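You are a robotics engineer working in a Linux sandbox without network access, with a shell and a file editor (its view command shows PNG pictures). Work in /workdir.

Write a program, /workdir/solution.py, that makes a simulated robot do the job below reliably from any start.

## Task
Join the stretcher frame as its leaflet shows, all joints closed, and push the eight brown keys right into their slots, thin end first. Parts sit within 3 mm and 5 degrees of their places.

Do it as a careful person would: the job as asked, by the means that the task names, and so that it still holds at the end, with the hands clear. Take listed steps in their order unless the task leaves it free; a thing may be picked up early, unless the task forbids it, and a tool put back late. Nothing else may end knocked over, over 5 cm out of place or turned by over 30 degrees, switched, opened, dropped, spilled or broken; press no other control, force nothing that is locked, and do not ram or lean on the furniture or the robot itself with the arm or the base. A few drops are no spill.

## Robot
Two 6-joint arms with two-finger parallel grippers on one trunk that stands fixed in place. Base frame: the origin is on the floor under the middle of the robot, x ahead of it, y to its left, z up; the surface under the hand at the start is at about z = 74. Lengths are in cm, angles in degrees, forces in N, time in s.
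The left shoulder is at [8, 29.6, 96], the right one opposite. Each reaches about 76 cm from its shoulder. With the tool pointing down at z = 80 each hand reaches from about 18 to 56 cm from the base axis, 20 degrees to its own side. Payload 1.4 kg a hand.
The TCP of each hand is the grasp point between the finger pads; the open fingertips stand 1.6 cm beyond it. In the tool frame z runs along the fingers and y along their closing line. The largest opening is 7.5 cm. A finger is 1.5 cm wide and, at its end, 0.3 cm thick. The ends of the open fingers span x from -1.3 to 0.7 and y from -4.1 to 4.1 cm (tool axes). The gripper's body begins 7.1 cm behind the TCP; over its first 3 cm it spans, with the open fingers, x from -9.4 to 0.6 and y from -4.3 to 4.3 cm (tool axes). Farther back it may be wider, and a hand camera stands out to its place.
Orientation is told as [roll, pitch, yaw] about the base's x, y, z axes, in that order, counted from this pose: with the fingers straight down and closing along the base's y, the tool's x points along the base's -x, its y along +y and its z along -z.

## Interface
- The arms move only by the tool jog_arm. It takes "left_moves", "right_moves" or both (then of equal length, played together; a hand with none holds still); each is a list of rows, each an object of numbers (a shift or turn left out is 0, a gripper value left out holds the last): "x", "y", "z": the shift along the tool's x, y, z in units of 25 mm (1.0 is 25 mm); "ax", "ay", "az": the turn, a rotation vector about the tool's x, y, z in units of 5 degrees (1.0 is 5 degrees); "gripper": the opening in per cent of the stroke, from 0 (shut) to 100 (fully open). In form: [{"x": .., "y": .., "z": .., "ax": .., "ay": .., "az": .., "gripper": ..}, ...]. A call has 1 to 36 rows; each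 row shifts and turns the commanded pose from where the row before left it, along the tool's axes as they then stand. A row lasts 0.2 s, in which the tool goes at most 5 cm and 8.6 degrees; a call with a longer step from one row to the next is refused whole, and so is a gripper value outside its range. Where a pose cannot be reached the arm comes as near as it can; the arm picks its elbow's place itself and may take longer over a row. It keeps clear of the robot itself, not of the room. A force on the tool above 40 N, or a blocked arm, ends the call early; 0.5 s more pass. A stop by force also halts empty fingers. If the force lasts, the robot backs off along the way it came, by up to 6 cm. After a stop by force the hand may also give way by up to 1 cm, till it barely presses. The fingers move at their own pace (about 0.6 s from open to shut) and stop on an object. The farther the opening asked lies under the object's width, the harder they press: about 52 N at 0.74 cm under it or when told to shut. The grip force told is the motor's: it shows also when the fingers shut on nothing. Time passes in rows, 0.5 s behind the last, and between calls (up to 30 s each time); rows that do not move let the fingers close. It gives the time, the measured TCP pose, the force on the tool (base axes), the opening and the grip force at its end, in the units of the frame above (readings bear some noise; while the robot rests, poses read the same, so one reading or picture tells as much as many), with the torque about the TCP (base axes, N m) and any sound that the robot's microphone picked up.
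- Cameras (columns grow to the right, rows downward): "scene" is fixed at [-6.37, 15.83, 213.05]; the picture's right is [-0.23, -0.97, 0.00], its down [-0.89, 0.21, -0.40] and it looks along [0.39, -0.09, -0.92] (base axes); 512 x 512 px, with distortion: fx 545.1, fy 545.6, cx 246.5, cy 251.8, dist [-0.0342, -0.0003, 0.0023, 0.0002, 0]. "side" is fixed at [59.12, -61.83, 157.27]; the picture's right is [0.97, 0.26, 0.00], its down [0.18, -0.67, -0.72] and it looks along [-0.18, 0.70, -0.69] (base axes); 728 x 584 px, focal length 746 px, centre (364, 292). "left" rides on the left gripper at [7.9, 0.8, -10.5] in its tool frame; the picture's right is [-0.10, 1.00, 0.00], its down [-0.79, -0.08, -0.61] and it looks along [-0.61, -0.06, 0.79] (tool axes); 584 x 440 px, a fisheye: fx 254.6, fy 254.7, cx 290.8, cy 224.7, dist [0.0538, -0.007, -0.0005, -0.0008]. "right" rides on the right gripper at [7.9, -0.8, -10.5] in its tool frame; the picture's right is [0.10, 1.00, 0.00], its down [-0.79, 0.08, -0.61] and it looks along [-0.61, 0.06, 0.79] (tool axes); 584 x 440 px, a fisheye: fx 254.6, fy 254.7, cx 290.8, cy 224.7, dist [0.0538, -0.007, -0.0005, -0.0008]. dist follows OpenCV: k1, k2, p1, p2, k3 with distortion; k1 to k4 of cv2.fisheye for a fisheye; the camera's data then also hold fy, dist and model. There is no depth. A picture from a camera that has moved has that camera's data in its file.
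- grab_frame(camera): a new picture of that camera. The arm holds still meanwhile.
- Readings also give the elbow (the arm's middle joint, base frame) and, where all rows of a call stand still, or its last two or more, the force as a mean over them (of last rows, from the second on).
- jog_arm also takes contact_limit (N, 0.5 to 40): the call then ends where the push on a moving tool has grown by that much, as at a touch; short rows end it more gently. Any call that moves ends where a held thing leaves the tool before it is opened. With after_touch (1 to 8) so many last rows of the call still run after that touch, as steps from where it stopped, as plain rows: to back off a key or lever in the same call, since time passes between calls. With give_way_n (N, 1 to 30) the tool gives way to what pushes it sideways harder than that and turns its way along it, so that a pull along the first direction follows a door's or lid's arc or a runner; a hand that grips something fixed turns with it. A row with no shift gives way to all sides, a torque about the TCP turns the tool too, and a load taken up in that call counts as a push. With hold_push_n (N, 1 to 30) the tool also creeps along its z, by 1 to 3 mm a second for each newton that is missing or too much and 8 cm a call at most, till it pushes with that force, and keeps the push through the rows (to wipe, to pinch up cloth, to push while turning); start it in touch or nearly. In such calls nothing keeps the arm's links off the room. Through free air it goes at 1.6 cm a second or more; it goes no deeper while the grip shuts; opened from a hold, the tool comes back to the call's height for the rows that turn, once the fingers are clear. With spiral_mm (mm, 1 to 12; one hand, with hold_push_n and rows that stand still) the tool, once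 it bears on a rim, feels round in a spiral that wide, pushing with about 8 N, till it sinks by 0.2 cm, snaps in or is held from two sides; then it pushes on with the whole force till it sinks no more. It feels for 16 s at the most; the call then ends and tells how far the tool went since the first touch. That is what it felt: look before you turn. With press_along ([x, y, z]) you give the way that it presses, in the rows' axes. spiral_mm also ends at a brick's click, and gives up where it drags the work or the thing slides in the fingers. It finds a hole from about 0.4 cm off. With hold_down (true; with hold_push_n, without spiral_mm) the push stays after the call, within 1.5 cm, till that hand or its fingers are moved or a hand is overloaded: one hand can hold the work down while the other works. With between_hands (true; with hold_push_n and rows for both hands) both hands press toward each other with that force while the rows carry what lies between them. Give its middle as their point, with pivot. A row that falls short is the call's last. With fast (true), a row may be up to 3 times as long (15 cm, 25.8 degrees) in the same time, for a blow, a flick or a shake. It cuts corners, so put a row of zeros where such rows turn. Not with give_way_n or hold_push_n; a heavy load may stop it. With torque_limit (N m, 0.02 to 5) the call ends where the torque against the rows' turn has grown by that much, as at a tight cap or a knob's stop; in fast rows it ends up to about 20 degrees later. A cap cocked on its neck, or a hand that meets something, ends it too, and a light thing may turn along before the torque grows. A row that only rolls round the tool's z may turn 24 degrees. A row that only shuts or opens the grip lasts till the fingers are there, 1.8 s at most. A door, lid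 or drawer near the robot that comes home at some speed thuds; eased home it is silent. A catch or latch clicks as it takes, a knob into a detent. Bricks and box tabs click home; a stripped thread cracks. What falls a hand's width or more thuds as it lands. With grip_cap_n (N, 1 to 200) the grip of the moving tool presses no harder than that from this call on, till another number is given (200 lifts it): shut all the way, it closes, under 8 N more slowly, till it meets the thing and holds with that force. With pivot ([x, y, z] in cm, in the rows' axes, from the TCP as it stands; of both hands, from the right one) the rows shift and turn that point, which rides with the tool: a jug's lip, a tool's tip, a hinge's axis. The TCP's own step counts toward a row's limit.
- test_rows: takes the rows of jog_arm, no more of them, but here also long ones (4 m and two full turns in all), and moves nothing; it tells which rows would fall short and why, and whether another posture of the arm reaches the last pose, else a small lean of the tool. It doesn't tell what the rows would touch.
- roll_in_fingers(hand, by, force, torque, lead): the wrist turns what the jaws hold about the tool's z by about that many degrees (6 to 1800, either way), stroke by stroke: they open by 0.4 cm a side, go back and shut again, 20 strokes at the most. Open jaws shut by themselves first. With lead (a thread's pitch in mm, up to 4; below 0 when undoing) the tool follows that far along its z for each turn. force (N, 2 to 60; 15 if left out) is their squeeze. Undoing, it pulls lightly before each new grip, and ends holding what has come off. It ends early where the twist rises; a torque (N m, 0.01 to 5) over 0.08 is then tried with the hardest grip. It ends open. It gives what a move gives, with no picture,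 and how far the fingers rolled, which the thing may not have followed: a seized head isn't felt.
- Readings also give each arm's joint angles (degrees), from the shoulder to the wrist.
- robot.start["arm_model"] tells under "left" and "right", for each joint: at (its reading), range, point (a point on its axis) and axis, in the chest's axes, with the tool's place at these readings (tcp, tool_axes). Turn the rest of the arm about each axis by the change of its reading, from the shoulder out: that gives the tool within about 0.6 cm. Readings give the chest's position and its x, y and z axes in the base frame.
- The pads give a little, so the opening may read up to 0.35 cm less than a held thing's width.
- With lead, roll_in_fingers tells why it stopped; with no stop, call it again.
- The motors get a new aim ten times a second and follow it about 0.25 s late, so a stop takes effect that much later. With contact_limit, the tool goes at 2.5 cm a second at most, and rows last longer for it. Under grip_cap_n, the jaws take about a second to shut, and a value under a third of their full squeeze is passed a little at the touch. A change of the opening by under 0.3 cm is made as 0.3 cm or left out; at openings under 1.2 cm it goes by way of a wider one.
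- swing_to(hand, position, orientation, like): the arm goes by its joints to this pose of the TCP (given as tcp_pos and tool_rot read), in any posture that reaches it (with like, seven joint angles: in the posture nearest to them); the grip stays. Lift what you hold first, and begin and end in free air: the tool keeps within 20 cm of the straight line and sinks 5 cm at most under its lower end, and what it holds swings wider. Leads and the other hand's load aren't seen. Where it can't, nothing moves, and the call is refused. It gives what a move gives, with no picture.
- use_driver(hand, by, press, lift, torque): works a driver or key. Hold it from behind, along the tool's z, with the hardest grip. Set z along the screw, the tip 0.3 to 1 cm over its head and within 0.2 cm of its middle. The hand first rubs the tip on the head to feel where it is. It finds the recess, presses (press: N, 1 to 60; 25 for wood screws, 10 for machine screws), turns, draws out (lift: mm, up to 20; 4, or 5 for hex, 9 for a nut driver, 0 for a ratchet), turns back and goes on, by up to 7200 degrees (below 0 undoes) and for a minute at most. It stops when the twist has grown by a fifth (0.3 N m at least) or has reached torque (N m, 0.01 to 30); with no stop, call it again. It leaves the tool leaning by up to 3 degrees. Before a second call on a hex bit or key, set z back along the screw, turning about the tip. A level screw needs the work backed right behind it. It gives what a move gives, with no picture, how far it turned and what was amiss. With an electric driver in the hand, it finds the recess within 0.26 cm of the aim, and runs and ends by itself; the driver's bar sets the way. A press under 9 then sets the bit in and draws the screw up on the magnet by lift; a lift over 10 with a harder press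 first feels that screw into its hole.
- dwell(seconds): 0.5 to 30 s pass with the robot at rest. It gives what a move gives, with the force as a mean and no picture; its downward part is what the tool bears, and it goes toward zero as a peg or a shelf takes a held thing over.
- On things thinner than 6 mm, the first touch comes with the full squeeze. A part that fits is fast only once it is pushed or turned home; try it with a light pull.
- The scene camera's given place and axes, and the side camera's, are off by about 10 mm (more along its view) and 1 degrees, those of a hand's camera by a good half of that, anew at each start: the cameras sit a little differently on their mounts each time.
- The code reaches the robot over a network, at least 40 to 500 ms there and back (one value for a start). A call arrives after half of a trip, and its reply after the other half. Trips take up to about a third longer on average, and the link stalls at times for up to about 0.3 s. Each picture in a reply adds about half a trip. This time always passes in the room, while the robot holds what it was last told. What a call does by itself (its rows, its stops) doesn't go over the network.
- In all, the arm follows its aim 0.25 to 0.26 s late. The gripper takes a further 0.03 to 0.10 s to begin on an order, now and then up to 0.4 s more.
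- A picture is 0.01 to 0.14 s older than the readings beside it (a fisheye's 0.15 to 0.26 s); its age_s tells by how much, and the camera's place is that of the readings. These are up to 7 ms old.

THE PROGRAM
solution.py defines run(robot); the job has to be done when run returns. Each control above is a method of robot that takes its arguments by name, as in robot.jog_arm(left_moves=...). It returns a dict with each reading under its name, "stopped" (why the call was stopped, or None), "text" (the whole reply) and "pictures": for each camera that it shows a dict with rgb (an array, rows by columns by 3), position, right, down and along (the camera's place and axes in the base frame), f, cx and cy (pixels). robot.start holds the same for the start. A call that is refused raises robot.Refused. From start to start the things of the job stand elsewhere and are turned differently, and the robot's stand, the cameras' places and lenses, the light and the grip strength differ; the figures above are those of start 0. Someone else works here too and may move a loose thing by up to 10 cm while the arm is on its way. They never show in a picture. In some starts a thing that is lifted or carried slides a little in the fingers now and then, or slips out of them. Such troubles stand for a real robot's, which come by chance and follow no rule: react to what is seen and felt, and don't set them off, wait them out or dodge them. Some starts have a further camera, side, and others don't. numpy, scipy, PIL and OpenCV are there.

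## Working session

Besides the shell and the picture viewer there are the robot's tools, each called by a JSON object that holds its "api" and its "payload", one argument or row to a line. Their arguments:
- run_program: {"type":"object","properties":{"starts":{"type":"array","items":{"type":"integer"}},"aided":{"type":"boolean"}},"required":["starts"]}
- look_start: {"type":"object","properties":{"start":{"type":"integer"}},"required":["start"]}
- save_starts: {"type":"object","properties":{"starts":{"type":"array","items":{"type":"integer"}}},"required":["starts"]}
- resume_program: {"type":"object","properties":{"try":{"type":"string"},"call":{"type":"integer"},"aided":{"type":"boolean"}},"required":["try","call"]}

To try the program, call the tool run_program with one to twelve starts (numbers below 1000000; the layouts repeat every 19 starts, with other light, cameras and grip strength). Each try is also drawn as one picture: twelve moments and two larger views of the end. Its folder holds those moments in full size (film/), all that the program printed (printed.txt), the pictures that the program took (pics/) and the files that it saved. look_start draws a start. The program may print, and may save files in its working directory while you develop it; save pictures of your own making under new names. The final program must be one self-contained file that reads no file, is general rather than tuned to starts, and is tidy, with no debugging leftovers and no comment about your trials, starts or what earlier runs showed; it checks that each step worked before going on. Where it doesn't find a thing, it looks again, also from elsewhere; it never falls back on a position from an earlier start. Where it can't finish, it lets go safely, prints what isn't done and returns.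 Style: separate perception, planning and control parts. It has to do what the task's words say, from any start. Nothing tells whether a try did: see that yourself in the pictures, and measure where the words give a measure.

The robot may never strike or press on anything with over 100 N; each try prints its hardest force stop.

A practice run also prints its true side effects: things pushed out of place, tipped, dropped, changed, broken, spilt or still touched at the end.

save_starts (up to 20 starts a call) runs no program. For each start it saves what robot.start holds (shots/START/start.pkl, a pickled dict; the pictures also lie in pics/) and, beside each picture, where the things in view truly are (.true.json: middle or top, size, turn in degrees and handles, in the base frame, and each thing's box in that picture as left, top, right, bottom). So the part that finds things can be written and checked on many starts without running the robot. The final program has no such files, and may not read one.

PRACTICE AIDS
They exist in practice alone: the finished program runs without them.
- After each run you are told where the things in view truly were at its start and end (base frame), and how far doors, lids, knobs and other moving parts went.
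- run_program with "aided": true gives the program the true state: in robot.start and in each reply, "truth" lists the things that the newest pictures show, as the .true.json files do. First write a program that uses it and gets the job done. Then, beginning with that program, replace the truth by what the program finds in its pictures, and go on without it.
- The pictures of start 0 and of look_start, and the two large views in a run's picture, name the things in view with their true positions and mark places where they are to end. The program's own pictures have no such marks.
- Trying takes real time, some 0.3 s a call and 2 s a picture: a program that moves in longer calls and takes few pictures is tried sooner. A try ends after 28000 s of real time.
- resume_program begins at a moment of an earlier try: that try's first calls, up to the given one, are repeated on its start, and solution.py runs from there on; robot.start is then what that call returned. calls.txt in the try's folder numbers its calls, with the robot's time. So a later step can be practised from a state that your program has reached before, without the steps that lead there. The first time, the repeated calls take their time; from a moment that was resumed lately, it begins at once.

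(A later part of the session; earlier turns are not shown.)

```bash
cd /workdir && echo "STOP_AT=520" > dev/opt.py && ./build.sh dev/harness.py dev/opt.py && cat src/45_eyes.py
```

```text
# ======================================================================================
# Perception: the bench's free area, and keeping every part in sight
# ======================================================================================

CELL = 0.25
MAP_X, MAP_Y = np.arange(5, 100, CELL), np.arange(-70, 80, CELL)
SURE_HEIGHT, TALLEST = 79.5, 93.0       # an unknown thing is taken to reach the first, and may reach the second
KEY_HEIGHTS = KEY_THICK / 2 + np.array([TABLE_Z + RACK_TOP, TABLE_Z, BAR_TOP, TABLE_Z + RACK_PLATE])


def cells_of(points):
    """Index of the map's cells under points."""
    return tuple(np.clip(((points[..., k] - axis[0]) / CELL + 0.5).astype(np.int32), 0, len(axis) - 1)
                 for k, axis in enumerate((MAP_X, MAP_Y)))


class Terrain:
    """Where the bench is bare, and how high the things that aren't the job's may reach, from a scene picture."""

    def __init__(self, view, things):
        bare = self.bare_pixels(view, things)
        self.top = np.full((len(MAP_X), len(MAP_Y)), TALLEST, np.float32)
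        for z in (90, 87, 84, 82, SURE_HEIGHT, TABLE_Z):
            self.top[overhead(view, bare, MAP_X, MAP_Y, z) > 0.5] = z
        green = overhead(view, view.colours.bench, MAP_X, MAP_Y, TABLE_Z) > 0.5
        green = cv2.morphologyEx(green.astype(np.uint8), cv2.MORPH_OPEN, disc(2))
        columns = green.sum(0) * CELL > 15
        if not columns.any():
            raise Setback("the bench can't be made out")
        ys, starts = MAP_Y[columns], MAP_X[green.argmax(0)[columns]]
        lines = lattice(np.arange(10, 45, 0.2), np.linspace(-0.06, 0.06, 25))
        votes = np.exp(-((lines[:, :1] + lines[:, 1:] * ys - starts) / 0.3) ** 2).sum(1)
        front, slope = lines[votes.argmax()]
        inward = MAP_X[:, None] - front - slope * MAP_Y
        self.area = (inward > 0) & (MAP_Y > ys.min()) & (MAP_Y < ys.max())
        self.bench = self.area & (self.top == TABLE_Z)
        self.top[inward < 1.5] = TABLE_Z

    @staticmethod
    def bare_pixels(view, things):
        """The pixels that show the bench or a known part. A shiny thing's wall mirrors the bench, but dimly."""
        bench, light = view.colours.bench, view.rgb[..., 1]
        known = cv2.dilate(silhouette(view, things), disc(3)) > 0
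        bare = cv2.morphologyEx(((bench > 0.5) | known).astype(np.uint8), cv2.MORPH_CLOSE, disc(3))
        dim = light * cv2.GaussianBlur(bench, (0, 0), 15) < 0.85 * cv2.GaussianBlur(bench * light, (0, 0), 15)
        bare[dim & ~known & (cv2.erode(bare, disc(7)) == 0)] = 0
        bare = cv2.morphologyEx(bare, cv2.MORPH_CLOSE, disc(2))
        return cv2.morphologyEx(bare, cv2.MORPH_OPEN, disc(3)) * view.usable


class Eyes:
    """Takes pictures, keeps the world up to date with them and finds parts that are not where they were."""

    def __init__(self, robot):
        self.robot, self.world = robot, World(robot.start)
        self.terrain = None
        self.unconfirmed = {}       # the things that only the fixed camera has found again, with their last poses
        self.mirages = []           # where it has seen a thing that a hand's camera then didn't

    def look(self, camera):
        world = self.world
        view = world.view_of(camera, self.robot.grab_frame(camera=camera)["pictures"][camera])
        misfits = world.observe(view, world.things)
        if self.regroup(view, view.seen + misfits):
            view.seen = []
            misfits = world.observe(view, world.things)
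        found = [bar for bar in world.loose_bars if bar in view.seen + misfits and self.follow_along(view, bar)]
        found += [thing for thing in misfits if thing not in found and self.follow(view, thing)]
        found += self.find_lost(view)
        if found:
            world.observe(view, found, wary=False)
        self.tell_apart(view)
        for thing in view.seen if view.hand else ():
            self.unconfirmed.pop(thing, None)
        view.misfits = [thing for thing in misfits if thing not in view.seen]
        return view

    def survey(self):
        """Looks at the whole bench from the fixed camera."""
        view = self.look("scene")
        if self.terrain is None or not any(thing.lost for thing in self.world.all):
            self.terrain = Terrain(view, self.world.things)

    def regroup(self, view, shown):
        """Where the joined bars fit badly, tries whether they have been pushed as a whole; tells whether they have."""
        world = self.world
        bars = [bar for bar in world.joined if bar.shape is not KEY and not (bar.holder or bar.lost)]
        if not view.hand or not any(bar.shown > 40 and bar.share < 0.72 for bar in bars if bar in shown):
            return False
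        scenery = [Body(body.shape, body.pose, body.rides, traced=False) for body in view.bodies if body not in world.joined]

        def fitted(motion):
            bodies = [Body(bar.shape, motion @ bar.pose) for bar in bars]
            fit(view, bodies + scenery, bodies, spread_of(*(0.3, 0.3, 0.002, 0.02, 0.02, 1.5) * len(bars)))
            return sum(body.matched for body in bodies) / max(sum(body.shown for body in bodies), 1)

        group = [Body(bar.shape, bar.pose) for bar in bars]
        middle = np.mean([bar.pose[:3, 3] for bar in bars], 0)
        motion = align(view, group + scenery, group, np.array((2.5, 2.5, 0, 0, 0, 4)), middle)
        if fitted(motion) < fitted(np.eye(4)) + 0.1:
            return False
        for bar in bars:
            bar.pose = motion @ bar.pose
            world.loosen([bar], (0.3, 0.3, 0, 0, 0, 1.5))
        world.loosen(bars, (0.5, 0.5, 0, 0, 0, 2))
        return True

    def follow_along(self, view, bar):
        """Tries for a bar that fits its place only in part whether it lies farther along itself."""
        if bar.shown < 30 or not 0.3 < bar.share < 0.8:
            return False
        others = [body for body in view.bodies if body is not bar]
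        body = slid(view, snapped(view, bar.shape, bar.pose, others), others)
        if body.share < max(bar.share + 0.15, 0.72) or norm((body.pose - bar.pose)[:2, 3]) < 1.0:
            return False
        self.adopt(view, bar, body)
        return True

    def follow(self, view, thing):
        """Tries for a thing that doesn't fit its place whether it lies close by; it is lost if it is plainly gone."""
        if thing.holder:
            return self.follow_load(view, thing)
        if thing.shown < 15 or not (view.hand or absent(view, thing)):
            return False
        shapes = [thing.shape.kind, ROLLED[thing.shape.kind]] if thing.tumbled else [thing.shape]
        body = best_fit(view, shapes, thing.pose, [body for body in view.bodies if body is not thing])
        if view.hand and body.share > 0.7 and body.matched >= 15:
            self.world.unsettle(thing)
            if not thing.host:
                thing.shape, thing.pose = body.shape, body.pose
            return True
        if thing.shape is RACK:
            gone = view.hand and thing.shown >= 100 and body.share < 0.3
        else:
            unlike = view.hand and thing in self.world.loose_bars and thing.shown >= 40 and body.share < 0.5
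            gone = unlike or (not thing.driven and absent(view, thing))
        if gone:
            self.world.lose(thing)
            self.world.update(view)
            if view.hand and thing in self.unconfirmed:
                self.mirages.append(thing.pose)
                if self.is_mirage(thing.pose) and self.unconfirmed[thing] is not None:
                    thing.pose = self.unconfirmed[thing]
        return False

    def is_mirage(self, where):
        return sum(norm((where - mirage)[:2, 3]) < 2.5 for mirage in self.mirages) >= 2

    def follow_load(self, view, thing):
        """Finds a part that has slid or tipped in the fingers."""
        tool, others = thing.holder.tool, [body for body in view.bodies if body is not thing]
        tip = 15 if thing.shape is KEY else 5
        slips = lattice([0], [0], (0, 0.5) if thing.shape is KEY else (0, 0.7, 1.4, 2.1), [0], (0, tip, -tip), [0])
        bodies = [snapped(view, thing.shape, tool @ nudged(pose(), slip) @ thing.grip, others,
                          (0.8, 0.03, 0.4, 0.3, tip / 2, 0.3)) for slip in slips]
        body = max(bodies, key=lambda body: body.merit + 0.2 * (body is bodies[0]))
        if body.share > 0.7:
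            thing.grip = inverse(tool) @ body.pose
            self.world.carry()
        self.world.unsettle(thing)
        return True

    def find_lost(self, view):
        """Searches a picture for the lost things: near their last place, or all over the bench."""
        found = []
        for group in ([self.world.rack], self.world.longs, self.world.pieces, self.world.keys):
            lost = [thing for thing in group if thing.lost]
            if not lost:
                continue
            if group is self.world.keys and not self.world.rack.lost and all(key.pose is None for key in lost):
                centre, radius = self.world.rack.pose[:3, 3], 12
            elif view.hand:
                centre, radius = apply(view.pose, (0, 0, view.pose[2, 3] - TABLE_Z)), 22
            else:
                centre, radius = np.array([52.0, 8.0]), 50
            for body in sorted(self.sightings(view, lost, centre, radius), key=lambda b: -b.merit):
                if lost and self.may_lie(body.shape, body.pose) and (view.hand or not self.is_mirage(body.pose)):
                    thing = min(lost, key=lambda t: 0 if t.pose is None else norm(t.pose[:2, 3] - body.pose[:2, 3]))
                    if not view.hand:
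                        self.unconfirmed.setdefault(thing, thing.pose)
                    self.adopt(view, thing, body)
                    found.append(thing)
                    lost.remove(thing)
        return found

    def sightings(self, view, lost, centre, radius):
        """Yields the bodies like the lost things that a picture shows beside those that are accounted for."""
        shape = lost[0].shape.kind
        shapes = [SHORT, BRACE] if shape in (SHORT, BRACE) else [shape]
        shapes += [ROLLED[thing.shape.kind] for thing in lost if thing.tumbled]
        for thing in lost:
            if view.hand and thing in self.world.joined and shape is not KEY:
                body = snapped(view, thing.shape, thing.pose, view.bodies)
                if body.share > 0.7 and body.matched >= 40:
                    yield body
        for height in KEY_HEIGHTS if shape is KEY else [rest_height(shape)]:
            for rough in itertools.islice(search(view, shapes[0], height, view.bodies, centre, radius), 14):
                if not self.may_lie(shape, rough):
                    continue
                body = max((best_fit(view, shapes, rough @ flat(0, 0, 0, end), view.bodies)
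                            for end in ((0, 180) if shape is KEY else (0,))), key=lambda body: body.merit)
                body = slid(view, body, view.bodies)
                if body.merit > (0.5 if view.hand else 0.25 if shape is RACK else 0.4) and body.matched >= 8:
                    yield body

    def stray(self, view, centre):
        """The rough pose of the unknown brown patch nearest to a point: a key that leans or stands on its edge."""
        step, height = 0.1, TABLE_Z + 0.9
        xs, ys = centre[:2, None] + np.arange(-11, 11, step)
        cells = lattice(xs, ys, [height])
        known = silhouette(view, [Body(RAILS, body.pose) if body.shape is RACK else body for body in view.bodies])
        brown = view.colours.key * (cv2.dilate(known, disc(2)) == 0) * view.usable
        brown = (overhead(view, brown, xs, ys, height) > 0.5) & self.terrain.bench[cells_of(cells)].reshape(len(xs), -1)
        count, labels = cv2.connectedComponents(cv2.morphologyEx(brown.astype(np.uint8), cv2.MORPH_OPEN, disc(1)))
        options = []
        for patch in (cells[labels.ravel() == k] for k in range(1, count)):
            axis = np.linalg.eigh(np.cov(patch[:, :2].T))[1][:, 1]
            if len(patch) * step ** 2 > 1.0 and np.ptp(patch[:, :2] @ axis) < 3 * KEY_HALF:
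                options.append(flat(*patch.mean(0), np.degrees(np.arctan2(axis[1], axis[0]))))
        return min(options, key=lambda where: norm(where[:3, 3] - centre), default=None)

    def may_lie(self, shape, where):
        """Whether there is room for a thing at this pose and, for a key, something for it to lie on."""
        spine = apply(where, lattice(np.linspace(-0.7, 0.7, 9) * shape.half[0], [0], [0]))
        support = TABLE_Z
        for other in self.world.things:
            local = np.abs(apply(inverse(other.pose), spine))
            over = (local[:, :2] < other.shape.core[:2]).all(1) & (other.holder is None)
            if over.any() and (shape is KEY) == (other.shape is KEY):
                return False
            if over[4]:
                on_rail = abs(local[4, 1] - RAIL_AT) < RAIL_WIDTH / 2
                support = TABLE_Z + (RACK_TOP if on_rail else RACK_PLATE) if other.shape is RACK else BAR_TOP
        if shape is not KEY:
            return self.terrain is None or self.terrain.area[cells_of(spine)].mean() > 0.5
        ring = cells_of(apply(where, lattice((-2.5, 0, 2.5), (-2, 2), [0])))
        if support == TABLE_Z and (self.terrain is None or self.terrain.bench[ring].mean() < 0.8):
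            return False
        return abs(where[2, 3] - KEY_THICK / 2 - support) < 0.1

    def adopt(self, view, thing, body):
        """Takes a body that was found in a picture for a lost thing."""
        where = body.pose
        if thing.pose is not None and thing.shape is not KEY and where[:3, 0] @ thing.pose[:3, 0] < 0:
            where = where @ flat(0, 0, 0, 180)
        rough = 3.0 if thing.pose is None else 1.5
        fallen = thing.shape is KEY and thing.pose is not None and where[2, 3] > TABLE_Z + KEY_THICK
        askew = (0.3, 4, 4) if fallen else (0.003, 0.02, 0.02)
        if thing.pose is None:
            thing.shape = body.shape
        elif thing.tumbled:
            thing.shape = thing.shape.kind if body.shape is body.shape.kind else ROLLED[thing.shape.kind]
            where = level(where, rest_height(thing.shape))
        self.world.put(thing, where, (rough, rough, *askew, 6))
        thing.facing = min(thing.facing, 1.0)
        self.world.update(view)

    def tell_apart(self, view):
        """Gathers evidence on which bar is stamped, which piece is the brace and where the holes face."""
        world = self.world
        seen = [thing for thing in view.seen if not (thing.holder or thing.lost or thing.tumbled)]
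        for bar in set(seen) & set(world.longs):
            bar.stamp = max(bar.stamp, stamp_cue(view, bar))
        if not self.brace_known() and all(piece.shape is piece.shape.kind for piece in world.pieces):
            for piece in set(seen) & set(world.pieces):
                others = [body for body in view.bodies if body is not piece]
                brace, short = (snapped(view, shape, piece.pose, others) for shape in (BRACE, SHORT))
                piece.narrow += (brace.merit - short.merit) * min(short.shown / 100, 1)
            for piece in world.pieces:
                shape = BRACE if piece is max(world.pieces, key=lambda p: p.narrow) else SHORT
                if shape is not piece.shape and not piece.lost:
                    world.loosen([piece], (0.3, 0.3, 0, 0, 0, 1))
                piece.shape = shape
        for bar in seen:
            if view.hand and bar.shape in (LONG, SHORT):
                bar.facing = min(bar.facing + hole_cue(view, bar), 8.0)
                if bar.facing < 0 and not any(key.host is bar for key in world.keys):
                    bar.pose, bar.facing = bar.pose @ flat(0, 0, 0, 180), -bar.facing

    def brace_known(self):
        second, first = sorted(piece.narrow for piece in self.world.pieces)[1:]
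        return first - second > 0.8

    def stamp_known(self):
        other, stamped = sorted(bar.stamp for bar in self.world.longs)
        return stamped > 0.025 and stamped > 2 * other
```

{"api": "run_program", "payload": {
  "starts": [345678]
}}

```text
start 345678: the program ran to its end; ended at 782 s after 530 calls; force stops 0; side effects: none; picture: runs/058_start345678/film.png
truly, at the start (base frame, cm): stamped stretcher bar middle [64.0, 10.1, 75.7], turned -79.0 degrees; long stretcher bar middle [34.3, -6.1, 75.7], turned 92.0 degrees; short stretcher bar middle [37.1, 39.2, 75.7], turned 165.0 degrees; short stretcher bar middle [49.3, 15.5, 75.7], turned 134.0 degrees; cross brace middle [58.4, 41.9, 75.7], turned 19.0 degrees; canvas key middle [43.7, -15.1, 75.9], turned -180.0 degrees; canvas key middle [43.7, -23.1, 75.9], turned -180.0 degrees; canvas key middle [48.9, -15.1, 75.9], turned -180.0 degrees; canvas key middle [48.9, -23.1, 75.9], turned -180.0 degrees; canvas key middle [54.1, -15.1, 75.9], turned -180.0 degrees; canvas key middle [54.1, -23.1, 75.9], turned -180.0 degrees; canvas key middle [59.3, -15.1, 75.9], turned -180.0 degrees; canvas key middle [59.3, -23.1, 75.9], turned -180.0 degrees; paint box middle [53.8, -47.0, 75.3], turned -90.0 degrees; yellow small tube middle [54.4, -53.5, 75.4], turned 90.0 degrees; green small tube middle [54.4, -40.4, 75.4], turned -90.0 degrees
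truly, at the end (base frame, cm): stamped stretcher bar middle [56.9, 28.8, 75.7], turned -90.0 degrees; long stretcher bar middle [40.0, 28.8, 75.7], turned 90.0 degrees; short stretcher bar middle [48.5, 47.2, 75.7], turned -90.0 degrees; short stretcher bar middle [48.5, 10.3, 75.7], turned 90.0 degrees; cross brace middle [48.5, 28.8, 75.7], turned 90.0 degrees; canvas key middle [43.7, -15.1, 75.9], turned 180.0 degrees; canvas key middle [43.7, -23.1, 75.9], turned 180.0 degrees; canvas key middle [48.9, -15.1, 75.9], turned 180.0 degrees; canvas key middle [48.9, -23.1, 75.9], turned 180.0 degrees; canvas key middle [54.0, -12.7, 75.3], turned 179.0 degrees; canvas key middle [54.1, -23.1, 75.9], turned 180.0 degrees; canvas key middle [59.2, -15.1, 75.9], turned 178.0 degrees; canvas key middle [59.5, -21.8, 75.8], turned -180.0 degrees; dipper cup middle [39.0, 56.5, 75.7], turned 90.0 degrees; head rail middle [39.0, 68.5, 74.6], turned -90.0 degrees; dipper cup middle [47.0, 56.5, 75.7], turned 90.0 degrees
Stopped: dev stop
Not done: 8 of the keys are not right in.
```

```bash
cd /workdir && awk '/STEP/{n=$2} n>=395' runs/058_start345678/log.txt | grep -vE '^ +\[|^$' | cut -c1-230 | head -120; grep -c . runs/058_start345678/log.txt; grep SETBACK runs/058_start345678/log.txt
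```

```text
STEP 398 t=579.5 M399 s4[0.   0.03 0.08] s5[-0.04  0.06 -0.05] b3[-0.01  0.02  0.  ] L2[ 0.    0.12 -0.04] keys 
 bring k6[44.59 -15.82 75.87|-0.0 -0.0 -90.0]
  take k6[44.59 -15.82 75.87|-0.0 -0.0 -90.0] right hold(at-1.9 flip0 p0 sk0)
      #399 r n=8 t=582.8 p=[43.33, -12.88, 80.58] r=[-1.0, -0.5, -88.1] F=[2.1, -0.1, -1.4] w=3.19 g=0.0 
    look 400 right 0.2s r0:258/294 S1:153/160! L2:157/196! b3:39/40! s4:106/117! s5:120/121!
      #401 r n=4 t=584.4 p=[43.31, -12.67, 79.27] r=[-1.1, -0.6, -87.9] F=[-0.8, 0.4, -0.3] w=3.19 g=0.0 
      #402 r n=1 t=585.2 p=[43.41, -12.74, 79.05] r=[-0.8, -0.4, -88.2] F=[0.3, 0.1, 0.7] w=3.19 g=0.0 
    look 403 right 0.2s r0:237/279 S1:153/160! L2:157/196! b3:39/40! s4:106/117! s5:120/121!
      #404 r n=1 t=586.3 p=[43.46, -12.82, 78.97] r=[-0.9, -0.4, -88.3] F=[-1.4, -1.1, 0.9] w=3.19 g=0.0 
    look 405 right 0.2s r0:244/279 S1:153/160! L2:157/196! b3:39/40! s4:106/117! s5:120/121!
      #406 r n=3 t=587.7 p=[43.61, -12.83, 77.95] r=[-0.8, -0.4, -88.4] F=[-0.5, 0.6, 0.0] w=3.19 g=0.1 
      #407 r n=1 t=588.5 p=[43.51, -12.86, 77.87] r=[-0.9, -0.4, -88.4] F=[1.0, -0.1, 0.1] w=3.19 g=0.1 
      #408 r n=1 t=589.3 p=[43.51, -12.86, 77.89] r=[-0.9, -0.4, -88.4] F=[0.6, 0.4, -0.4] w=3.19 g=0.0 
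      #409 r n=6 t=592.7 p=[43.62, -12.75, 77.96] r=[-0.9, -0.2, -88.5] F=[-0.3, 0.2, 0.0] w=0.0 g=10.0 
SETBACK 409 the part is not between the fingers ['<genexpr>', 'key_up', 'g', 'bring', 'g', 'take', 'check_grip']
      #410 r n=2 t=593.9 p=[43.62, -12.76, 77.96] r=[-0.9, -0.2, -88.5] F=[0.3, -0.3, 0.3] w=2.61 g=0.0 
      #411 r n=5 t=595.5 p=[43.53, -12.73, 81.01] r=[-1.0, -0.3, -88.4] F=[-0.5, 0.0, 0.2] w=2.61 g=0.1 
    look 412 right 0.8s r0:251/295 S1:153/160! L2:157/196! b3:39/40! s4:106/117! s5:120/121!
STEP 412 t=595.5 M399 s4[0.   0.03 0.08] s5[-0.04  0.06 -0.05] b3[-0.01  0.02  0.  ] L2[ 0.    0.12 -0.04] keys 
 bring k12[55.01 -23.82 75.87|-0.0 0.0 -90.0]
  take k12[55.01 -23.82 75.87|-0.0 0.0 -90.0] right hold(at-2.1 flip1 p0 sk8)
      #413 r n=30 t=603.2 p=[53.69, -21.13, 81.09] r=[-6.5, 0.3, 91.8] F=[0.3, -0.1, 0.2] w=3.19 g=0.0 
    look 414 right 0.3s r0:448/470 S1:153/160! L2:157/196! b3:39/40! s4:106/117! s5:120/121! k7:1/6!
      #415 r n=4 t=605.0 p=[53.77, -21.49, 79.48] r=[-6.5, 0.3, 91.8] F=[-0.1, 0.3, 1.7] w=3.19 g=0.1 
      #416 r n=1 t=605.8 p=[53.75, -21.47, 79.17] r=[-6.3, 0.4, 91.8] F=[-1.3, 0.3, 0.8] w=3.19 g=0.0 
      #417 r n=1 t=606.6 p=[53.83, -21.44, 79.25] r=[-6.5, 0.5, 91.8] F=[-1.3, 0.1, 0.4] w=3.19 g=0.1 
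    look 418 right 0.2s r0:457/502 S1:153/160! L2:157/196! b3:39/40! s4:106/117! s5:120/121! k6:13/22 k7:1/6!
      #419 r n=1 t=607.7 p=[53.84, -21.44, 79.29] r=[-6.6, 0.5, 91.8] F=[0.1, 0.4, 0.9] w=3.19 g=0.0 
    look 420 right 0.2s r0:468/502 S1:153/160! L2:157/196! b3:39/40! s4:106/117! s5:120/121! k6:13/22 k7:1/6! k13:13/22
      #421 r n=1 t=608.8 p=[53.8, -21.44, 79.29] r=[-6.5, 0.5, 91.8] F=[1.6, 0.2, -0.3] w=3.19 g=0.1 
      #422 r n=4 t=610.2 p=[54.01, -21.43, 78.22] r=[-6.6, 0.5, 91.8] F=[-1.7, -0.2, 0.2] w=3.19 g=0.0 
      #423 r n=1 t=611.0 p=[53.94, -21.39, 78.12] r=[-6.6, 0.5, 91.8] F=[-1.1, -1.0, 1.0] w=3.19 g=0.0 
      #424 r n=1 t=611.8 p=[53.93, -21.39, 78.07] r=[-6.5, 0.5, 91.8] F=[-1.4, 0.1, 0.7] w=3.19 g=0.1 
      #425 r n=6 t=615.1 p=[54.07, -21.38, 77.94] r=[-6.9, 0.5, 91.6] F=[-0.9, -1.9, 0.3] w=0.0 g=10.1 
SETBACK 425 the part is not between the fingers ['<genexpr>', 'key_up', 'g', 'bring', 'g', 'take', 'check_grip']
      #426 r n=2 t=616.3 p=[53.98, -21.46, 77.87] r=[-6.7, 0.5, 91.6] F=[1.1, -0.2, -0.1] w=2.61 g=0.0 
      #427 r n=5 t=617.9 p=[53.42, -21.36, 81.34] r=[-6.6, 0.5, 91.9] F=[-0.6, 0.0, -1.2] w=2.61 g=0.0 
    look 428 right 0.9s r0:437/466 S1:153/160! L2:157/196! b3:39/40! s4:106/117! s5:120/121! k7:1/6! k8:13/23
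STEP 428 t=617.9 M399 s4[0.   0.03 0.08] s5[-0.04  0.06 -0.05] b3[-0.01  0.02  0.  ] L2[ 0.    0.12 -0.04] keys 
 bring k11[49.78 -23.82 75.87|-0.0 0.0 -90.1]
  take k11[49.78 -23.82 75.87|-0.0 0.0 -90.1] right hold(at-1.9 flip0 p0 sk0)
      #429 r n=30 t=625.7 p=[48.45, -20.49, 80.68] r=[-1.2, -0.3, -87.8] F=[2.0, 0.3, 0.0] w=3.19 g=0.0 
    look 430 right 0.2s r0:311/397 S1:153/160! L2:157/196! b3:39/40! s4:106/117! s5:120/121!
      #431 r n=4 t=627.5 p=[48.77, -20.84, 79.21] r=[-1.0, -0.1, -89.0] F=[-0.7, 0.1, 1.0] w=3.19 g=0.1 
      #432 r n=1 t=628.3 p=[48.76, -20.83, 79.06] r=[-1.0, -0.1, -89.0] F=[-0.4, 0.5, -0.2] w=3.19 g=0.0 
    look 433 right 0.2s r0:340/421 S1:153/160! L2:157/196! b3:39/40! s4:106/117! s5:120/121!
    look 434 right 0.2s r0:339/420 S1:153/160! L2:157/196! b3:39/40! s4:106/117! s5:120/121!
      #435 r n=3 t=630.2 p=[48.73, -20.82, 78.04] r=[-0.9, -0.1, -89.0] F=[0.4, 0.0, 0.1] w=3.19 g=0.1 
      #436 r n=6 t=634.0 p=[48.72, -20.8, 77.88] r=[-1.1, 0.0, -89.0] F=[-0.9, -1.2, 0.5] w=0.0 g=9.4 
SETBACK 436 the part is not between the fingers ['<genexpr>', 'key_up', 'g', 'bring', 'g', 'take', 'check_grip']
      #437 r n=2 t=635.1 p=[48.72, -20.8, 77.88] r=[-1.1, 0.0, -89.0] F=[0.5, -0.6, -0.5] w=2.61 g=0.1 
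      #438 r n=5 t=636.8 p=[48.57, -20.75, 81.09] r=[-1.2, 0.0, -88.9] F=[0.3, 0.0, -0.4] w=2.61 g=0.0 
    look 439 right 0.9s r0:313/363 S1:153/160! L2:157/196! b3:39/40! s4:106/117! s5:120/121!
STEP 439 t=636.8 M399 s4[0.   0.03 0.08] s5[-0.04  0.06 -0.05] b3[-0.01  0.02  0.  ] L2[ 0.    0.12 -0.04] keys 
 bring k10[60.22 -23.82 75.87|0.0 0.0 -90.0]
  take k10[60.22 -23.82 75.87|0.0 0.0 -90.0] right hold(at-2.1 flip1 p0 sk16)
      #440 r n=30 t=644.6 p=[58.36, -21.19, 81.28] r=[-14.6, 0.3, 91.5] F=[-3.1, -0.9, -0.1] w=3.19 g=0.0 
    look 441 right 0.2s r0:428/449 S1:153/160! L2:157/196! b3:39/40! s4:106/117! s5:120/121!
      #442 r n=4 t=646.3 p=[58.41, -21.17, 79.6] r=[-14.4, 0.4, 91.5] F=[1.4, -0.5, 0.0] w=3.19 g=0.1 
    look 443 right 0.2s r0:432/455 S1:153/160! L2:157/196! b3:39/40! s4:106/117! s5:120/121!
    look 444 right 0.2s r0:431/454 S1:153/160! L2:157/196! b3:39/40! s4:106/117! s5:120/121!
      #445 r n=5 t=648.6 p=[58.79, -21.3, 77.92] r=[-14.3, 0.4, 91.4] F=[-2.0, -0.3, 1.4] w=3.19 g=0.1 
      #446 r n=1 t=649.4 p=[58.89, -21.19, 77.93] r=[-14.4, 0.4, 91.5] F=[-2.6, -0.3, 0.0] w=3.19 g=0.0 
      #447 r n=6 t=652.7 p=[58.99, -21.2, 77.86] r=[-14.7, 0.4, 91.6] F=[0.9, 0.5, -0.5] w=0.0 g=39.5 
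SETBACK 447 the part is not between the fingers ['<genexpr>', 'key_up', 'g', 'bring', 'g', 'take', 'check_grip']
      #448 r n=2 t=653.9 p=[59.0, -21.2, 77.86] r=[-14.7, 0.4, 91.6] F=[-0.2, -0.3, 0.7] w=2.61 g=0.0 
      #449 r n=6 t=655.7 p=[57.85, -20.99, 81.71] r=[-14.7, 0.4, 91.9] F=[1.3, 0.9, 0.0] w=2.61 g=0.0 
    look 450 right 1.0s r0:442/458 S1:153/160! L2:157/196! b3:39/40! s4:106/117! s5:120/121! k8:1/9!
STEP 450 t=655.7 M399 s4[0.   0.03 0.08] s5[-0.04  0.06 -0.05] b3[-0.01  0.02  0.  ] L2[ 0.    0.12 -0.04] keys 
 bring k9[44.56 -23.83 75.87|-0.0 0.0 -90.1]
  take k9[44.56 -23.83 75.87|-0.0 0.0 -90.1] right hold(at-2.1 flip1 p0 sk0)
      #451 r n=10 t=659.6 p=[43.64, -21.33, 80.77] r=[1.6, 0.5, 91.9] F=[-1.7, -0.3, 0.3] w=3.19 g=0.0 
    look 452 right 0.2s r0:461/490 S1:153/160! L2:157/196! b3:39/40! s4:106/117! s5:120/121!
      #453 r n=4 t=661.4 p=[43.89, -21.38, 79.29] r=[1.2, 0.3, 91.5] F=[0.2, 0.3, 0.2] w=3.19 g=0.0 
      #454 r n=1 t=662.1 p=[43.76, -21.33, 79.14] r=[1.3, 0.3, 91.6] F=[-0.1, 0.2, 0.9] w=3.19 g=0.1 
      #455 r n=1 t=662.9 p=[43.81, -21.33, 79.11] r=[1.3, 0.3, 91.6] F=[-2.9, 0.4, -0.6] w=3.19 g=0.1 
    look 456 right 0.2s r0:460/498 S1:153/160! L2:157/196! b3:39/40! s4:106/117! s5:120/121! k7:13/22
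      #457 r n=1 t=664.0 p=[43.81, -21.38, 79.0] r=[1.4, 0.3, 91.5] F=[-1.6, -1.2, 0.9] w=3.19 g=0.0 
    look 458 right 0.3s r0:452/498 S1:153/160! L2:157/196! b3:39/40! s4:106/117! s5:120/121! k10:7/13!
      #459 r n=1 t=665.3 p=[43.85, -21.5, 79.03] r=[1.4, 0.3, 91.3] F=[-1.2, 0.1, 0.4] w=3.19 g=0.0 
      #460 r n=3 t=666.5 p=[44.01, -21.45, 78.05] r=[1.2, 0.3, 91.3] F=[-1.0, 0.7, 0.2] w=3.19 g=0.1 
      #461 r n=1 t=667.3 p=[43.78, -21.51, 77.89] r=[1.4, 0.3, 91.3] F=[1.4, -0.2, 0.4] w=3.19 g=0.2 
      #462 r n=1 t=668.0 p=[43.87, -21.42, 77.93] r=[1.3, 0.3, 91.4] F=[-0.7, 0.0, 0.2] w=3.19 g=0.0 
      #463 r n=6 t=671.5 p=[43.89, -21.43, 77.91] r=[1.2, 0.2, 91.3] F=[-0.5, 0.0, -1.0] w=0.0 g=10.0 
SETBACK 463 the part is not between the fingers ['<genexpr>', 'key_up', 'g', 'bring', 'g', 'take', 'check_grip']
      #464 r n=2 t=672.6 p=[43.89, -21.43, 77.91] r=[1.2, 0.2, 91.3] F=[0.2, 0.2, -1.0] w=2.61 g=0.1 
      #465 r n=5 t=674.2 p=[43.68, -21.43, 81.26] r=[1.4, 0.2, 91.5] F=[0.5, 0.6, -0.3] w=2.61 g=0.1 
    look 466 right 0.9s r0:440/482 S1:153/160! L2:157/196! b3:39/40! s4:106/117! s5:120/121!
STEP 466 t=674.2 M399 s4[0.   0.03 0.08] s5[-0.04  0.06 -0.05] b3[-0.01  0.02  0.  ] L2[ 0.    0.12 -0.04] keys 
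 bring k10[60.65 -22.68 74.59|0.5 1.1 -84.0]
  survey
      #467 r n=22 t=680.4 p=[17.19, -51.01, 97.79] r=[1.3, 1.1, 2.1] F=[1.0, -1.4, 1.4] w=2.61 g=0.1 
    look 468 scene 0.2s r0:128/152 S1:134/146 L2:113/148 b3:45/50 s4:50/62 s5:47/48
STEP 468 t=680.4 M399 s4[ 0.03 -0.03 -0.11] s5[-0.01  0.04 -0.07] b3[ 0.02 -0.02  0.02] L2[ 0.04  0.05 -0.05] keys 
 bring k8[55.02 -15.81 75.90|0.0 -0.2 -90.1]
  take k8[55.02 -15.81 75.90|0.0 -0.2 -90.1] right hold(at-2.1 flip1 p0 sk8)
      #469 r n=26 t=686.9 p=[53.65, -13.53, 81.2] r=[-6.7, 0.7, 91.1] F=[1.5, 0.6, -0.4] w=3.19 g=0.0 
    look 470 right 0.2s r0:280/382 S1:134/146! L2:113/148! b3:45/50! s4:50/62! s5:47/48!
      #471 r n=4 t=688.6 p=[53.77, -13.33, 79.36] r=[-6.6, 0.7, 91.7] F=[-0.7, -0.7, 0.4] w=3.19 g=0.1 
    look 472 right 0.2s r0:316/419 S1:134/146! L2:113/148! b3:45/50! s4:50/62! s5:47/48! k10:21/38
      #473 r n=1 t=690.0 p=[53.87, -13.25, 79.4] r=[-6.8, 0.6, 91.7] F=[-3.5, -2.3, 0.2] w=3.19 g=0.0 
    look 474 right 0.3s r0:317/417 S1:134/146! L2:113/148! b3:45/50! s4:50/62! s5:47/48! k10:21/39!
      #475 r n=4 t=691.8 p=[53.98, -13.31, 78.25] r=[-6.7, 0.7, 91.7] F=[1.9, 0.6, -0.8] w=3.19 g=0.0 
      #476 r n=1 t=692.6 p=[54.0, -13.28, 78.07] r=[-6.6, 0.7, 91.7] F=[-0.4, -0.1, 1.1] w=3.19 g=0.0 
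      #477 r n=6 t=696.0 p=[53.96, -13.29, 77.79] r=[-6.5, 0.8, 91.9] F=[0.8, 1.2, 0.7] w=0.0 g=6.8 
SETBACK 477 the part is not between the fingers ['<genexpr>', 'key_up', 'g', 'bring', 'g', 'take', 'check_grip']
      #478 r n=2 t=697.2 p=[54.06, -13.2, 77.97] r=[-6.7, 0.7, 91.9] F=[-0.3, -1.2, -0.2] w=2.61 g=0.0 
      #479 r n=6 t=698.9 p=[53.37, -13.17, 81.44] r=[-6.4, 0.8, 92.2] F=[0.1, 0.0, -1.1] w=2.61 g=0.1 
    look 480 right 0.9s r0:289/400 S1:134/146! L2:113/148! b3:45/50! s4:50/62! s5:47/48!
STEP 480 t=698.9 M399 s4[ 0.03  0.   -0.11] s5[-0.01  0.04 -0.07] b3[0.02 0.   0.02] L2[ 0.04  0.05 -0.05] keys 
 bring k8[55.09 -13.77 74.47|-0.7 -1.2 -89.6]
  take k8[55.09 -13.77 74.47|-0.7 -1.2 -89.6] right hold(at-1.9 flip0 p-7 sk0)
      #481 r n=29 t=706.5 p=[53.73, -10.88, 79.33] r=[-1.7, 5.5, -87.9] F=[-2.0, -0.7, 0.9] w=3.19 g=0.1 
    look 482 right 0.2s r0:211/233 S1:134/146! L2:113/148! b3:45/50! s4:50/62! s5:47/48! k7:16/27
      #483 r n=4 t=708.2 p=[54.07, -11.03, 78.06] r=[-1.2, 5.4, -88.5] F=[-2.9, -0.3, 0.6] w=3.19 g=0.1 
      #484 r n=1 t=709.0 p=[53.96, -11.11, 77.69] r=[-1.2, 5.4, -88.6] F=[-1.0, -0.3, 1.1] w=3.19 g=0.0 
      #485 r n=1 t=709.8 p=[54.19, -11.07, 77.74] r=[-0.9, 5.4, -88.6] F=[-3.6, -1.2, -0.9] w=3.19 g=0.1 
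    look 486 right 0.3s r0:234/260 S1:134/146! L2:113/148! b3:45/50! s4:50/62! s5:47/48! k8:23/39
      #487 r n=1 t=710.9 p=[54.14, -11.03, 77.87] r=[-1.2, 4.9, -88.9] F=[-2.1, -0.1, 1.1] w=3.19 g=0.1 
      #488 r n=1 t=711.7 p=[54.06, -11.13, 77.77] r=[-1.4, 4.8, -88.9] F=[0.5, -0.2, -0.3] w=3.19 g=0.1 
746
SETBACK 368 the part is not between the fingers ['<genexpr>', 'key_up', 'g', 'bring', 'g', 'take', 'check_grip']
SETBACK 379 the part is not between the fingers ['<genexpr>', 'key_up', 'g', 'bring', 'g', 'take', 'check_grip']
SETBACK 395 the part is not between the fingers ['<genexpr>', 'key_up', 'g', 'bring', 'g', 'take', 'check_grip']
SETBACK 409 the part is not between the fingers ['<genexpr>', 'key_up', 'g', 'bring', 'g', 'take', 'check_grip']
SETBACK 425 the part is not between the fingers ['<genexpr>', 'key_up', 'g', 'bring', 'g', 'take', 'check_grip']
SETBACK 436 the part is not between the fingers ['<genexpr>', 'key_up', 'g', 'bring', 'g', 'take', 'check_grip']
SETBACK 447 the part is not between the fingers ['<genexpr>', 'key_up', 'g', 'bring', 'g', 'take', 'check_grip']
SETBACK 463 the part is not between the fingers ['<genexpr>', 'key_up', 'g', 'bring', 'g', 'take', 'check_grip']
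SETBACK 477 the part is not between the fingers ['<genexpr>', 'key_up', 'g', 'bring', 'g', 'take', 'check_grip']
SETBACK 496 the part is not between the fingers ['<genexpr>', 'key_up', 'g', 'bring', 'g', 'take', 'check_grip']
SETBACK 512 the part is not between the fingers ['<genexpr>', 'key_up', 'g', 'bring', 'g', 'take', 'check_grip']
SETBACK 525 the part is not between the fingers ['<genexpr>', 'key_up', 'g', 'bring', 'g', 'take', 'check_grip']
```

```bash
cd /workdir && sed -n 1,260p src/75_skills.py
```

```text
# ======================================================================================
# Control: looking, taking, laying down, sliding and keying
# ======================================================================================

PARKED = {"left": pose((18, 52, 97), TOOL_DOWN), "right": pose((18, -52, 97), TOOL_DOWN)}
LIGHT_GRIP, KEY_GRIP, FIRM_GRIP = 3.0, 12.0, 25.0
TOUCH = 18.0            # a rise in force that friction alone doesn't give
LOWEST_TIP = TABLE_Z + 0.15
HOVER, PRELOAD = 0.3, 0.35      # how high a bar is lined up, and how far under the bench it is then told to be


def backed_off(tool, height):
    """The tool drawn back along its fingers till their tips are at this height."""
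    lowest = hand_at(tool, 4.0)[:, 2].min()
    return tool @ pose((0, 0, -max(height - lowest, 0) / max(-tool[2, 2], 0.5)))


def top_of(thing):
    return thing.pose[2, 3] + thing.shape.half[2]


class Skills:
    """The single acts of the job. Each checks its outcome and raises a Setback if that is wrong."""

    def __init__(self, robot, planner):
        self.planner, self.eyes, self.world = planner, planner.eyes, planner.world
        self.arms = {name: Arm(robot, self.world, name) for name in HANDS}
        self.aimed = []     # the hand and the pose that it was last sent to

    def park(self, *names):
        """Takes hands to the robot's sides, out of the way and out of the fixed camera's view."""
        for arm in map(self.arms.get, names):
            if norm(arm.tool[:3, 3] - PARKED[arm.name][:3, 3]) < 6:
                continue
            if self.eyes.terrain is None:
                arm.move(PARKED[arm.name])
            else:
                arm.move(*self.planner.space().travel(arm.model, PARKED[arm.name], arm.opening))

    def reach(self, name, tool, opening):
        """Brings an empty hand to a pose."""
        self.park(*(other for other in HANDS if other != name))
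        arm = self.arms[name]
        self.aimed = [(arm.model, tool)]
        arm.move(*self.planner.space().travel(arm.model, tool, opening), opening=opening)
        return arm

    def survey(self):
        self.park(*HANDS)
        self.eyes.survey()

    def view(self, points, normal=UP, names=HANDS, height=86.0):
        """Looks at points of a face with a hand's camera."""
        name, tool = self.planner.viewpoint(points, normal, names, height)
        self.reach(name, tool, FULL_OPENING)
        return self.eyes.look(name)

    def hover(self, name, opening, thing, over, tolerance):
        """Brings a hand to the pose that over() gives for the thing, and corrects it by what the camera shows."""
        planned = thing.pose
        arm = self.reach(name, shifted(over(), 1.5 * UP), opening)
        for again in (False, True, True):
            if thing in self.eyes.look(name).misfits and thing.shown >= 25 and thing not in self.world.joined:
                self.world.lose(thing)
            moved = difference(thing.pose, planned)
            if thing.lost or norm(moved[:3]) > 1.2 or norm(moved[3:]) > 10:
                raise Setback("the part has moved")
            off = norm(difference(over(), arm.tool)[:2])
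            arm.steer(over(), shift=0.1, turn=0.5)
            if off < (2 if again else 1) * tolerance:
                break
        return arm

    @staticmethod
    def descend(arm, tool, tolerance):
        for _ in range(2):
            arm.steer(tool, speed=0.8, shift=tolerance, turn=0.6, contact_limit=TOUCH)
            miss = difference(tool, arm.tool)[:3]
            if norm(miss) < 0.4:
                break
            if arm.lead[:3] @ unit(miss) > 0.8:
                raise Setback("the fingers are blocked")

    def take(self, thing, name, hold):
        """Closes a hand on a part."""
        is_key = thing.shape is KEY
        height = top_of(thing) + 0.6
        if thing in self.world.joined and is_key:
            height = BAR_TOP + 0.3
        arm = self.hover(name, hold.opening, thing, lambda: backed_off(thing.pose @ hold.tool, height),
                         0.0 if is_key else 0.3)
        tool = thing.pose @ hold.tool
        self.descend(arm, shifted(tool, max(LOWEST_TIP - hand_at(tool, hold.opening)[:, 2].min(), 0) * UP),
                     0.07 if is_key else 0.15)
        arm.grip(0, KEY_GRIP if is_key else FULL_FORCE)
        self.world.attach(thing, arm.model)
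        self.world.seat(thing, (0.05, 0.05, 0.04, 1, 1, 3) if is_key else (0.04, 0.05, 0.08, 1, 0.5, 0.5))
        if not is_key and (thing.tumbled or not hold.skew):
            self.feel_side(arm)
        self.check_grip(arm)
        return arm

    @staticmethod
    def feel_side(arm):
        """A bar is higher than wide, so the opening tells whether it lies on its side."""
        bar = arm.load
        for shape in (bar.shape.kind, ROLLED[bar.shape.kind]):
            if -0.13 < arm.opening - 2 * shape.core[1] < 0.06:
                bar.tumbled = False
                if shape is not bar.shape:
                    bar.shape = shape
                    raise Setback("the bar lies on another face")

    @staticmethod
    def grips(arm):
        return -0.5 < arm.opening - 2 * arm.load.shape.core[arm.load.gripped_axis] < 0.6

    def check_grip(self, arm):
        if not self.grips(arm):
            raise Setback("the part is not between the fingers")

    def look_at_load(self, arm, doubt=0.08):
        """Sees how the part lies in the fingers; it may have slid."""
        self.check_grip(arm)
        thing = arm.load
        self.world.loosen([thing], doubt * np.array([1, 0.25, 1, 5, 20, 5]), arm.tool)
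        if thing not in self.eyes.look(arm.name).seen and thing.shape is not KEY:
            self.set_down(arm, shifted(arm.tool, self.drop_of(thing) * UP), 0.8)
            raise Setback("the part has slid in the fingers")

    def drop_of(self, thing):
        """How far a part in the hand must rise to rest on what is under it."""
        return min(self.planner.space(thing).rise(apply(thing.pose, footprint(thing.shape)), 0.0), 0.0)

    @staticmethod
    def rise_of(arm):
        """How far a key in the hand must rise to clear the bars; a bar stays low."""
        return max(BAR_TOP + 1 - arm.load.pose[2, 3], 0) if arm.load.shape is KEY else 0.0

    def lift(self, arm):
        tool = shifted(arm.tool, (1.5 if arm.load.shape is KEY else 0.9) * UP)
        arm.move(in_reach(arm.model, tool), speed=0.8)
        self.look_at_load(arm)

    def carry(self, arm, path):
        self.aimed = [(arm.model, path[-1])]
        arm.move(*path, speed=2.5, turn=6.0)
        self.look_at_load(arm)

    def lay(self, arm, where):
        """Lowers the part in the hand to a pose on the bench and lets go."""
        thing = arm.load
        tool = where @ inverse(thing.grip)
        tool = shifted(tool, max(LOWEST_TIP - hand_at(tool, arm.opening)[:, 2].min(), 0.04) * UP)
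        arm.steer(shifted(tool, max(thing.pose[2, 3] - where[2, 3], 0.5) * UP), shift=0.1, turn=0.4, tries=2)
        self.set_down(arm, tool, 0.15)

    def set_down(self, arm, tool, doubt):
        """Lowers the hand to a pose, or till the part in it stands, and lets go."""
        thing = arm.load
        try:
            arm.steer(tool, speed=0.8, shift=0.12, turn=0.6, tries=2, contact_limit=TOUCH)
        except Setback:
            doubt = 0.8
        self.let_go(arm)
        self.world.loosen([thing], doubt * np.array([1, 1, 1.5, 13, 13, 20 if thing.shape is KEY else 5]))
        self.world.rest([thing], rest_height(thing.shape))
        self.withdraw(arm, top_of(thing))

    def let_go(self, arm, gap=1.3):
        arm.grip(arm.opening + gap)
        self.world.detach(arm.load)

    def withdraw(self, arm, top):
        """Draws the fingers back from a part, and sees how it lies."""
        arm.move(backed_off(arm.tool, top + 1.5), speed=1.5)
        self.eyes.look(arm.name)

    def pull(self, bar, plan):
        """Lays the shut fingers over a bar's far edge and draws it nearer."""
        arm = self.hover(plan.name, 0.0, bar, lambda: shifted(bar.pose @ plan.hold.tool, 1.3 * UP), 0.2)
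        way = -np.sign(plan.hold.skew) * bar.pose[:3, 1]
        arm.nudge(-1.3 * UP, 0.5)
        self.world.put(bar, plan.result, (1, 1, 0.003, 0.02, 0.02, 6))
        bar.tumbled = True
        arm.nudge(0.5 * way - 1.3 * UP, 0.4)
        arm.nudge(plan.length * way, 0.6)
        arm.nudge(5 * UP)
        self.eyes.look(arm.name)

    def drag(self, key, grasp, step):
        """Sets the shut fingertips on a key and drags it over the bench."""
        arm = self.hover(grasp.name, 0.0, key, lambda: backed_off(key.pose @ grasp.hold.tool, BAR_TOP + 0.3), 0.0)
        self.descend(arm, key.pose @ grasp.hold.tool, 0.1)
        arm.press_to(arm.model.reading[2, 3], PRELOAD)
        self.world.put(key, shifted(key.pose, step), (0.7, 0.7, 0.003, 0.02, 0.02, 12))
        arm.shove(step)
        arm.relax()
        self.withdraw(arm, BAR_TOP)

    def rake(self, frame, grasp, way):
        """Sweeps the shut fingertips low over the bench; the next sweep will go another way."""
        start, *_, end = way @ grasp.hold.tool
        arm = self.reach(grasp.name, backed_off(start, BAR_TOP + 1.5), 0.0)
        self.planner.shunned.append((arm.model, start))
        self.descend(arm, start, 0.15)
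        arm.nudge((end - start)[:3, 3], 0.5)
        if frame:
            self.jolt(frame)
        self.withdraw(arm, BAR_TOP)

    def tip_over(self, arm, where, side):
        """Tips the bar in the hand, which lies on its side, over its edge and lets it fall upright."""
        bar = arm.load
        shape, to_tool = bar.shape, inverse(bar.grip)
        tools = [where @ tipped(shape, side, angle) @ to_tool for angle in np.linspace(0, TIPPING, 6)]
        arm.move(*shifted(tools, LOW_LIFT * UP), speed=1.5, turn=5.0)
        with contextlib.suppress(Setback):
            arm.steer(tools[-1], speed=0.5, shift=0.12, turn=1.0, contact_limit=TOUCH)
        self.let_go(arm, 0.5)
        bar.shape, bar.tumbled, bar.facing = shape.kind, True, min(bar.facing, 1.0)
        self.world.put(bar, level(where @ tipped(shape, side, 90), BAR_Z), (1, 1, 0.003, 0.02, 0.02, 4))
        arm.move(arm.tool @ pose((0, 0, -4)), speed=0.6)
        arm.move(in_reach(arm.model, shifted(arm.tool, 5 * UP)), speed=1.5)
        self.eyes.look(arm.name)

    def jolt(self, frame):
        """Something has touched the frame: it may have moved as a whole, and each bar by itself."""
        bars = [bar for bar in frame.bars() if not bar.holder]
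        self.world.loosen(bars, (0.15, 0.15, 0, 0, 0, 0.4))
        for bar in bars:
            self.world.loosen([bar], (0.1, 0.1, 0, 0, 0, 0.4))

    def slide(self, frame, bar, grasp):
        """Slides a bar that lies before its joints home along the bench."""
        arm = self.take(bar, grasp.name, grasp.hold)
        floor = arm.model.reading[2, 3]
        self.eyes.look(arm.name)
        if frame.entered(bar):
            arm.press_to(floor, PRELOAD)
            self.ease(arm, frame)
        else:
            self.thread(arm, frame, floor)
        for gap in (0.5, 0.0, 0.0):
            before = frame.misfit(bar).gap
            if before > gap + 0.25:
                self.glide(arm, frame, gap)
                if frame.misfit(bar).gap > max(before - 0.15, 0.7):
                    break
        arm.relax()
        if bar is frame.closing:
            self.square_up(arm, frame)
        else:
            self.straighten(arm, frame)
        self.leave_bar(arm)

    def thread(self, arm, frame, floor):
        """Gets the tenons into the mortises; where one misses, it draws the bar in the hand back and tries anew."""
        bar = arm.load
        for _ in range(2 if bar is frame.closing else 3):
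```

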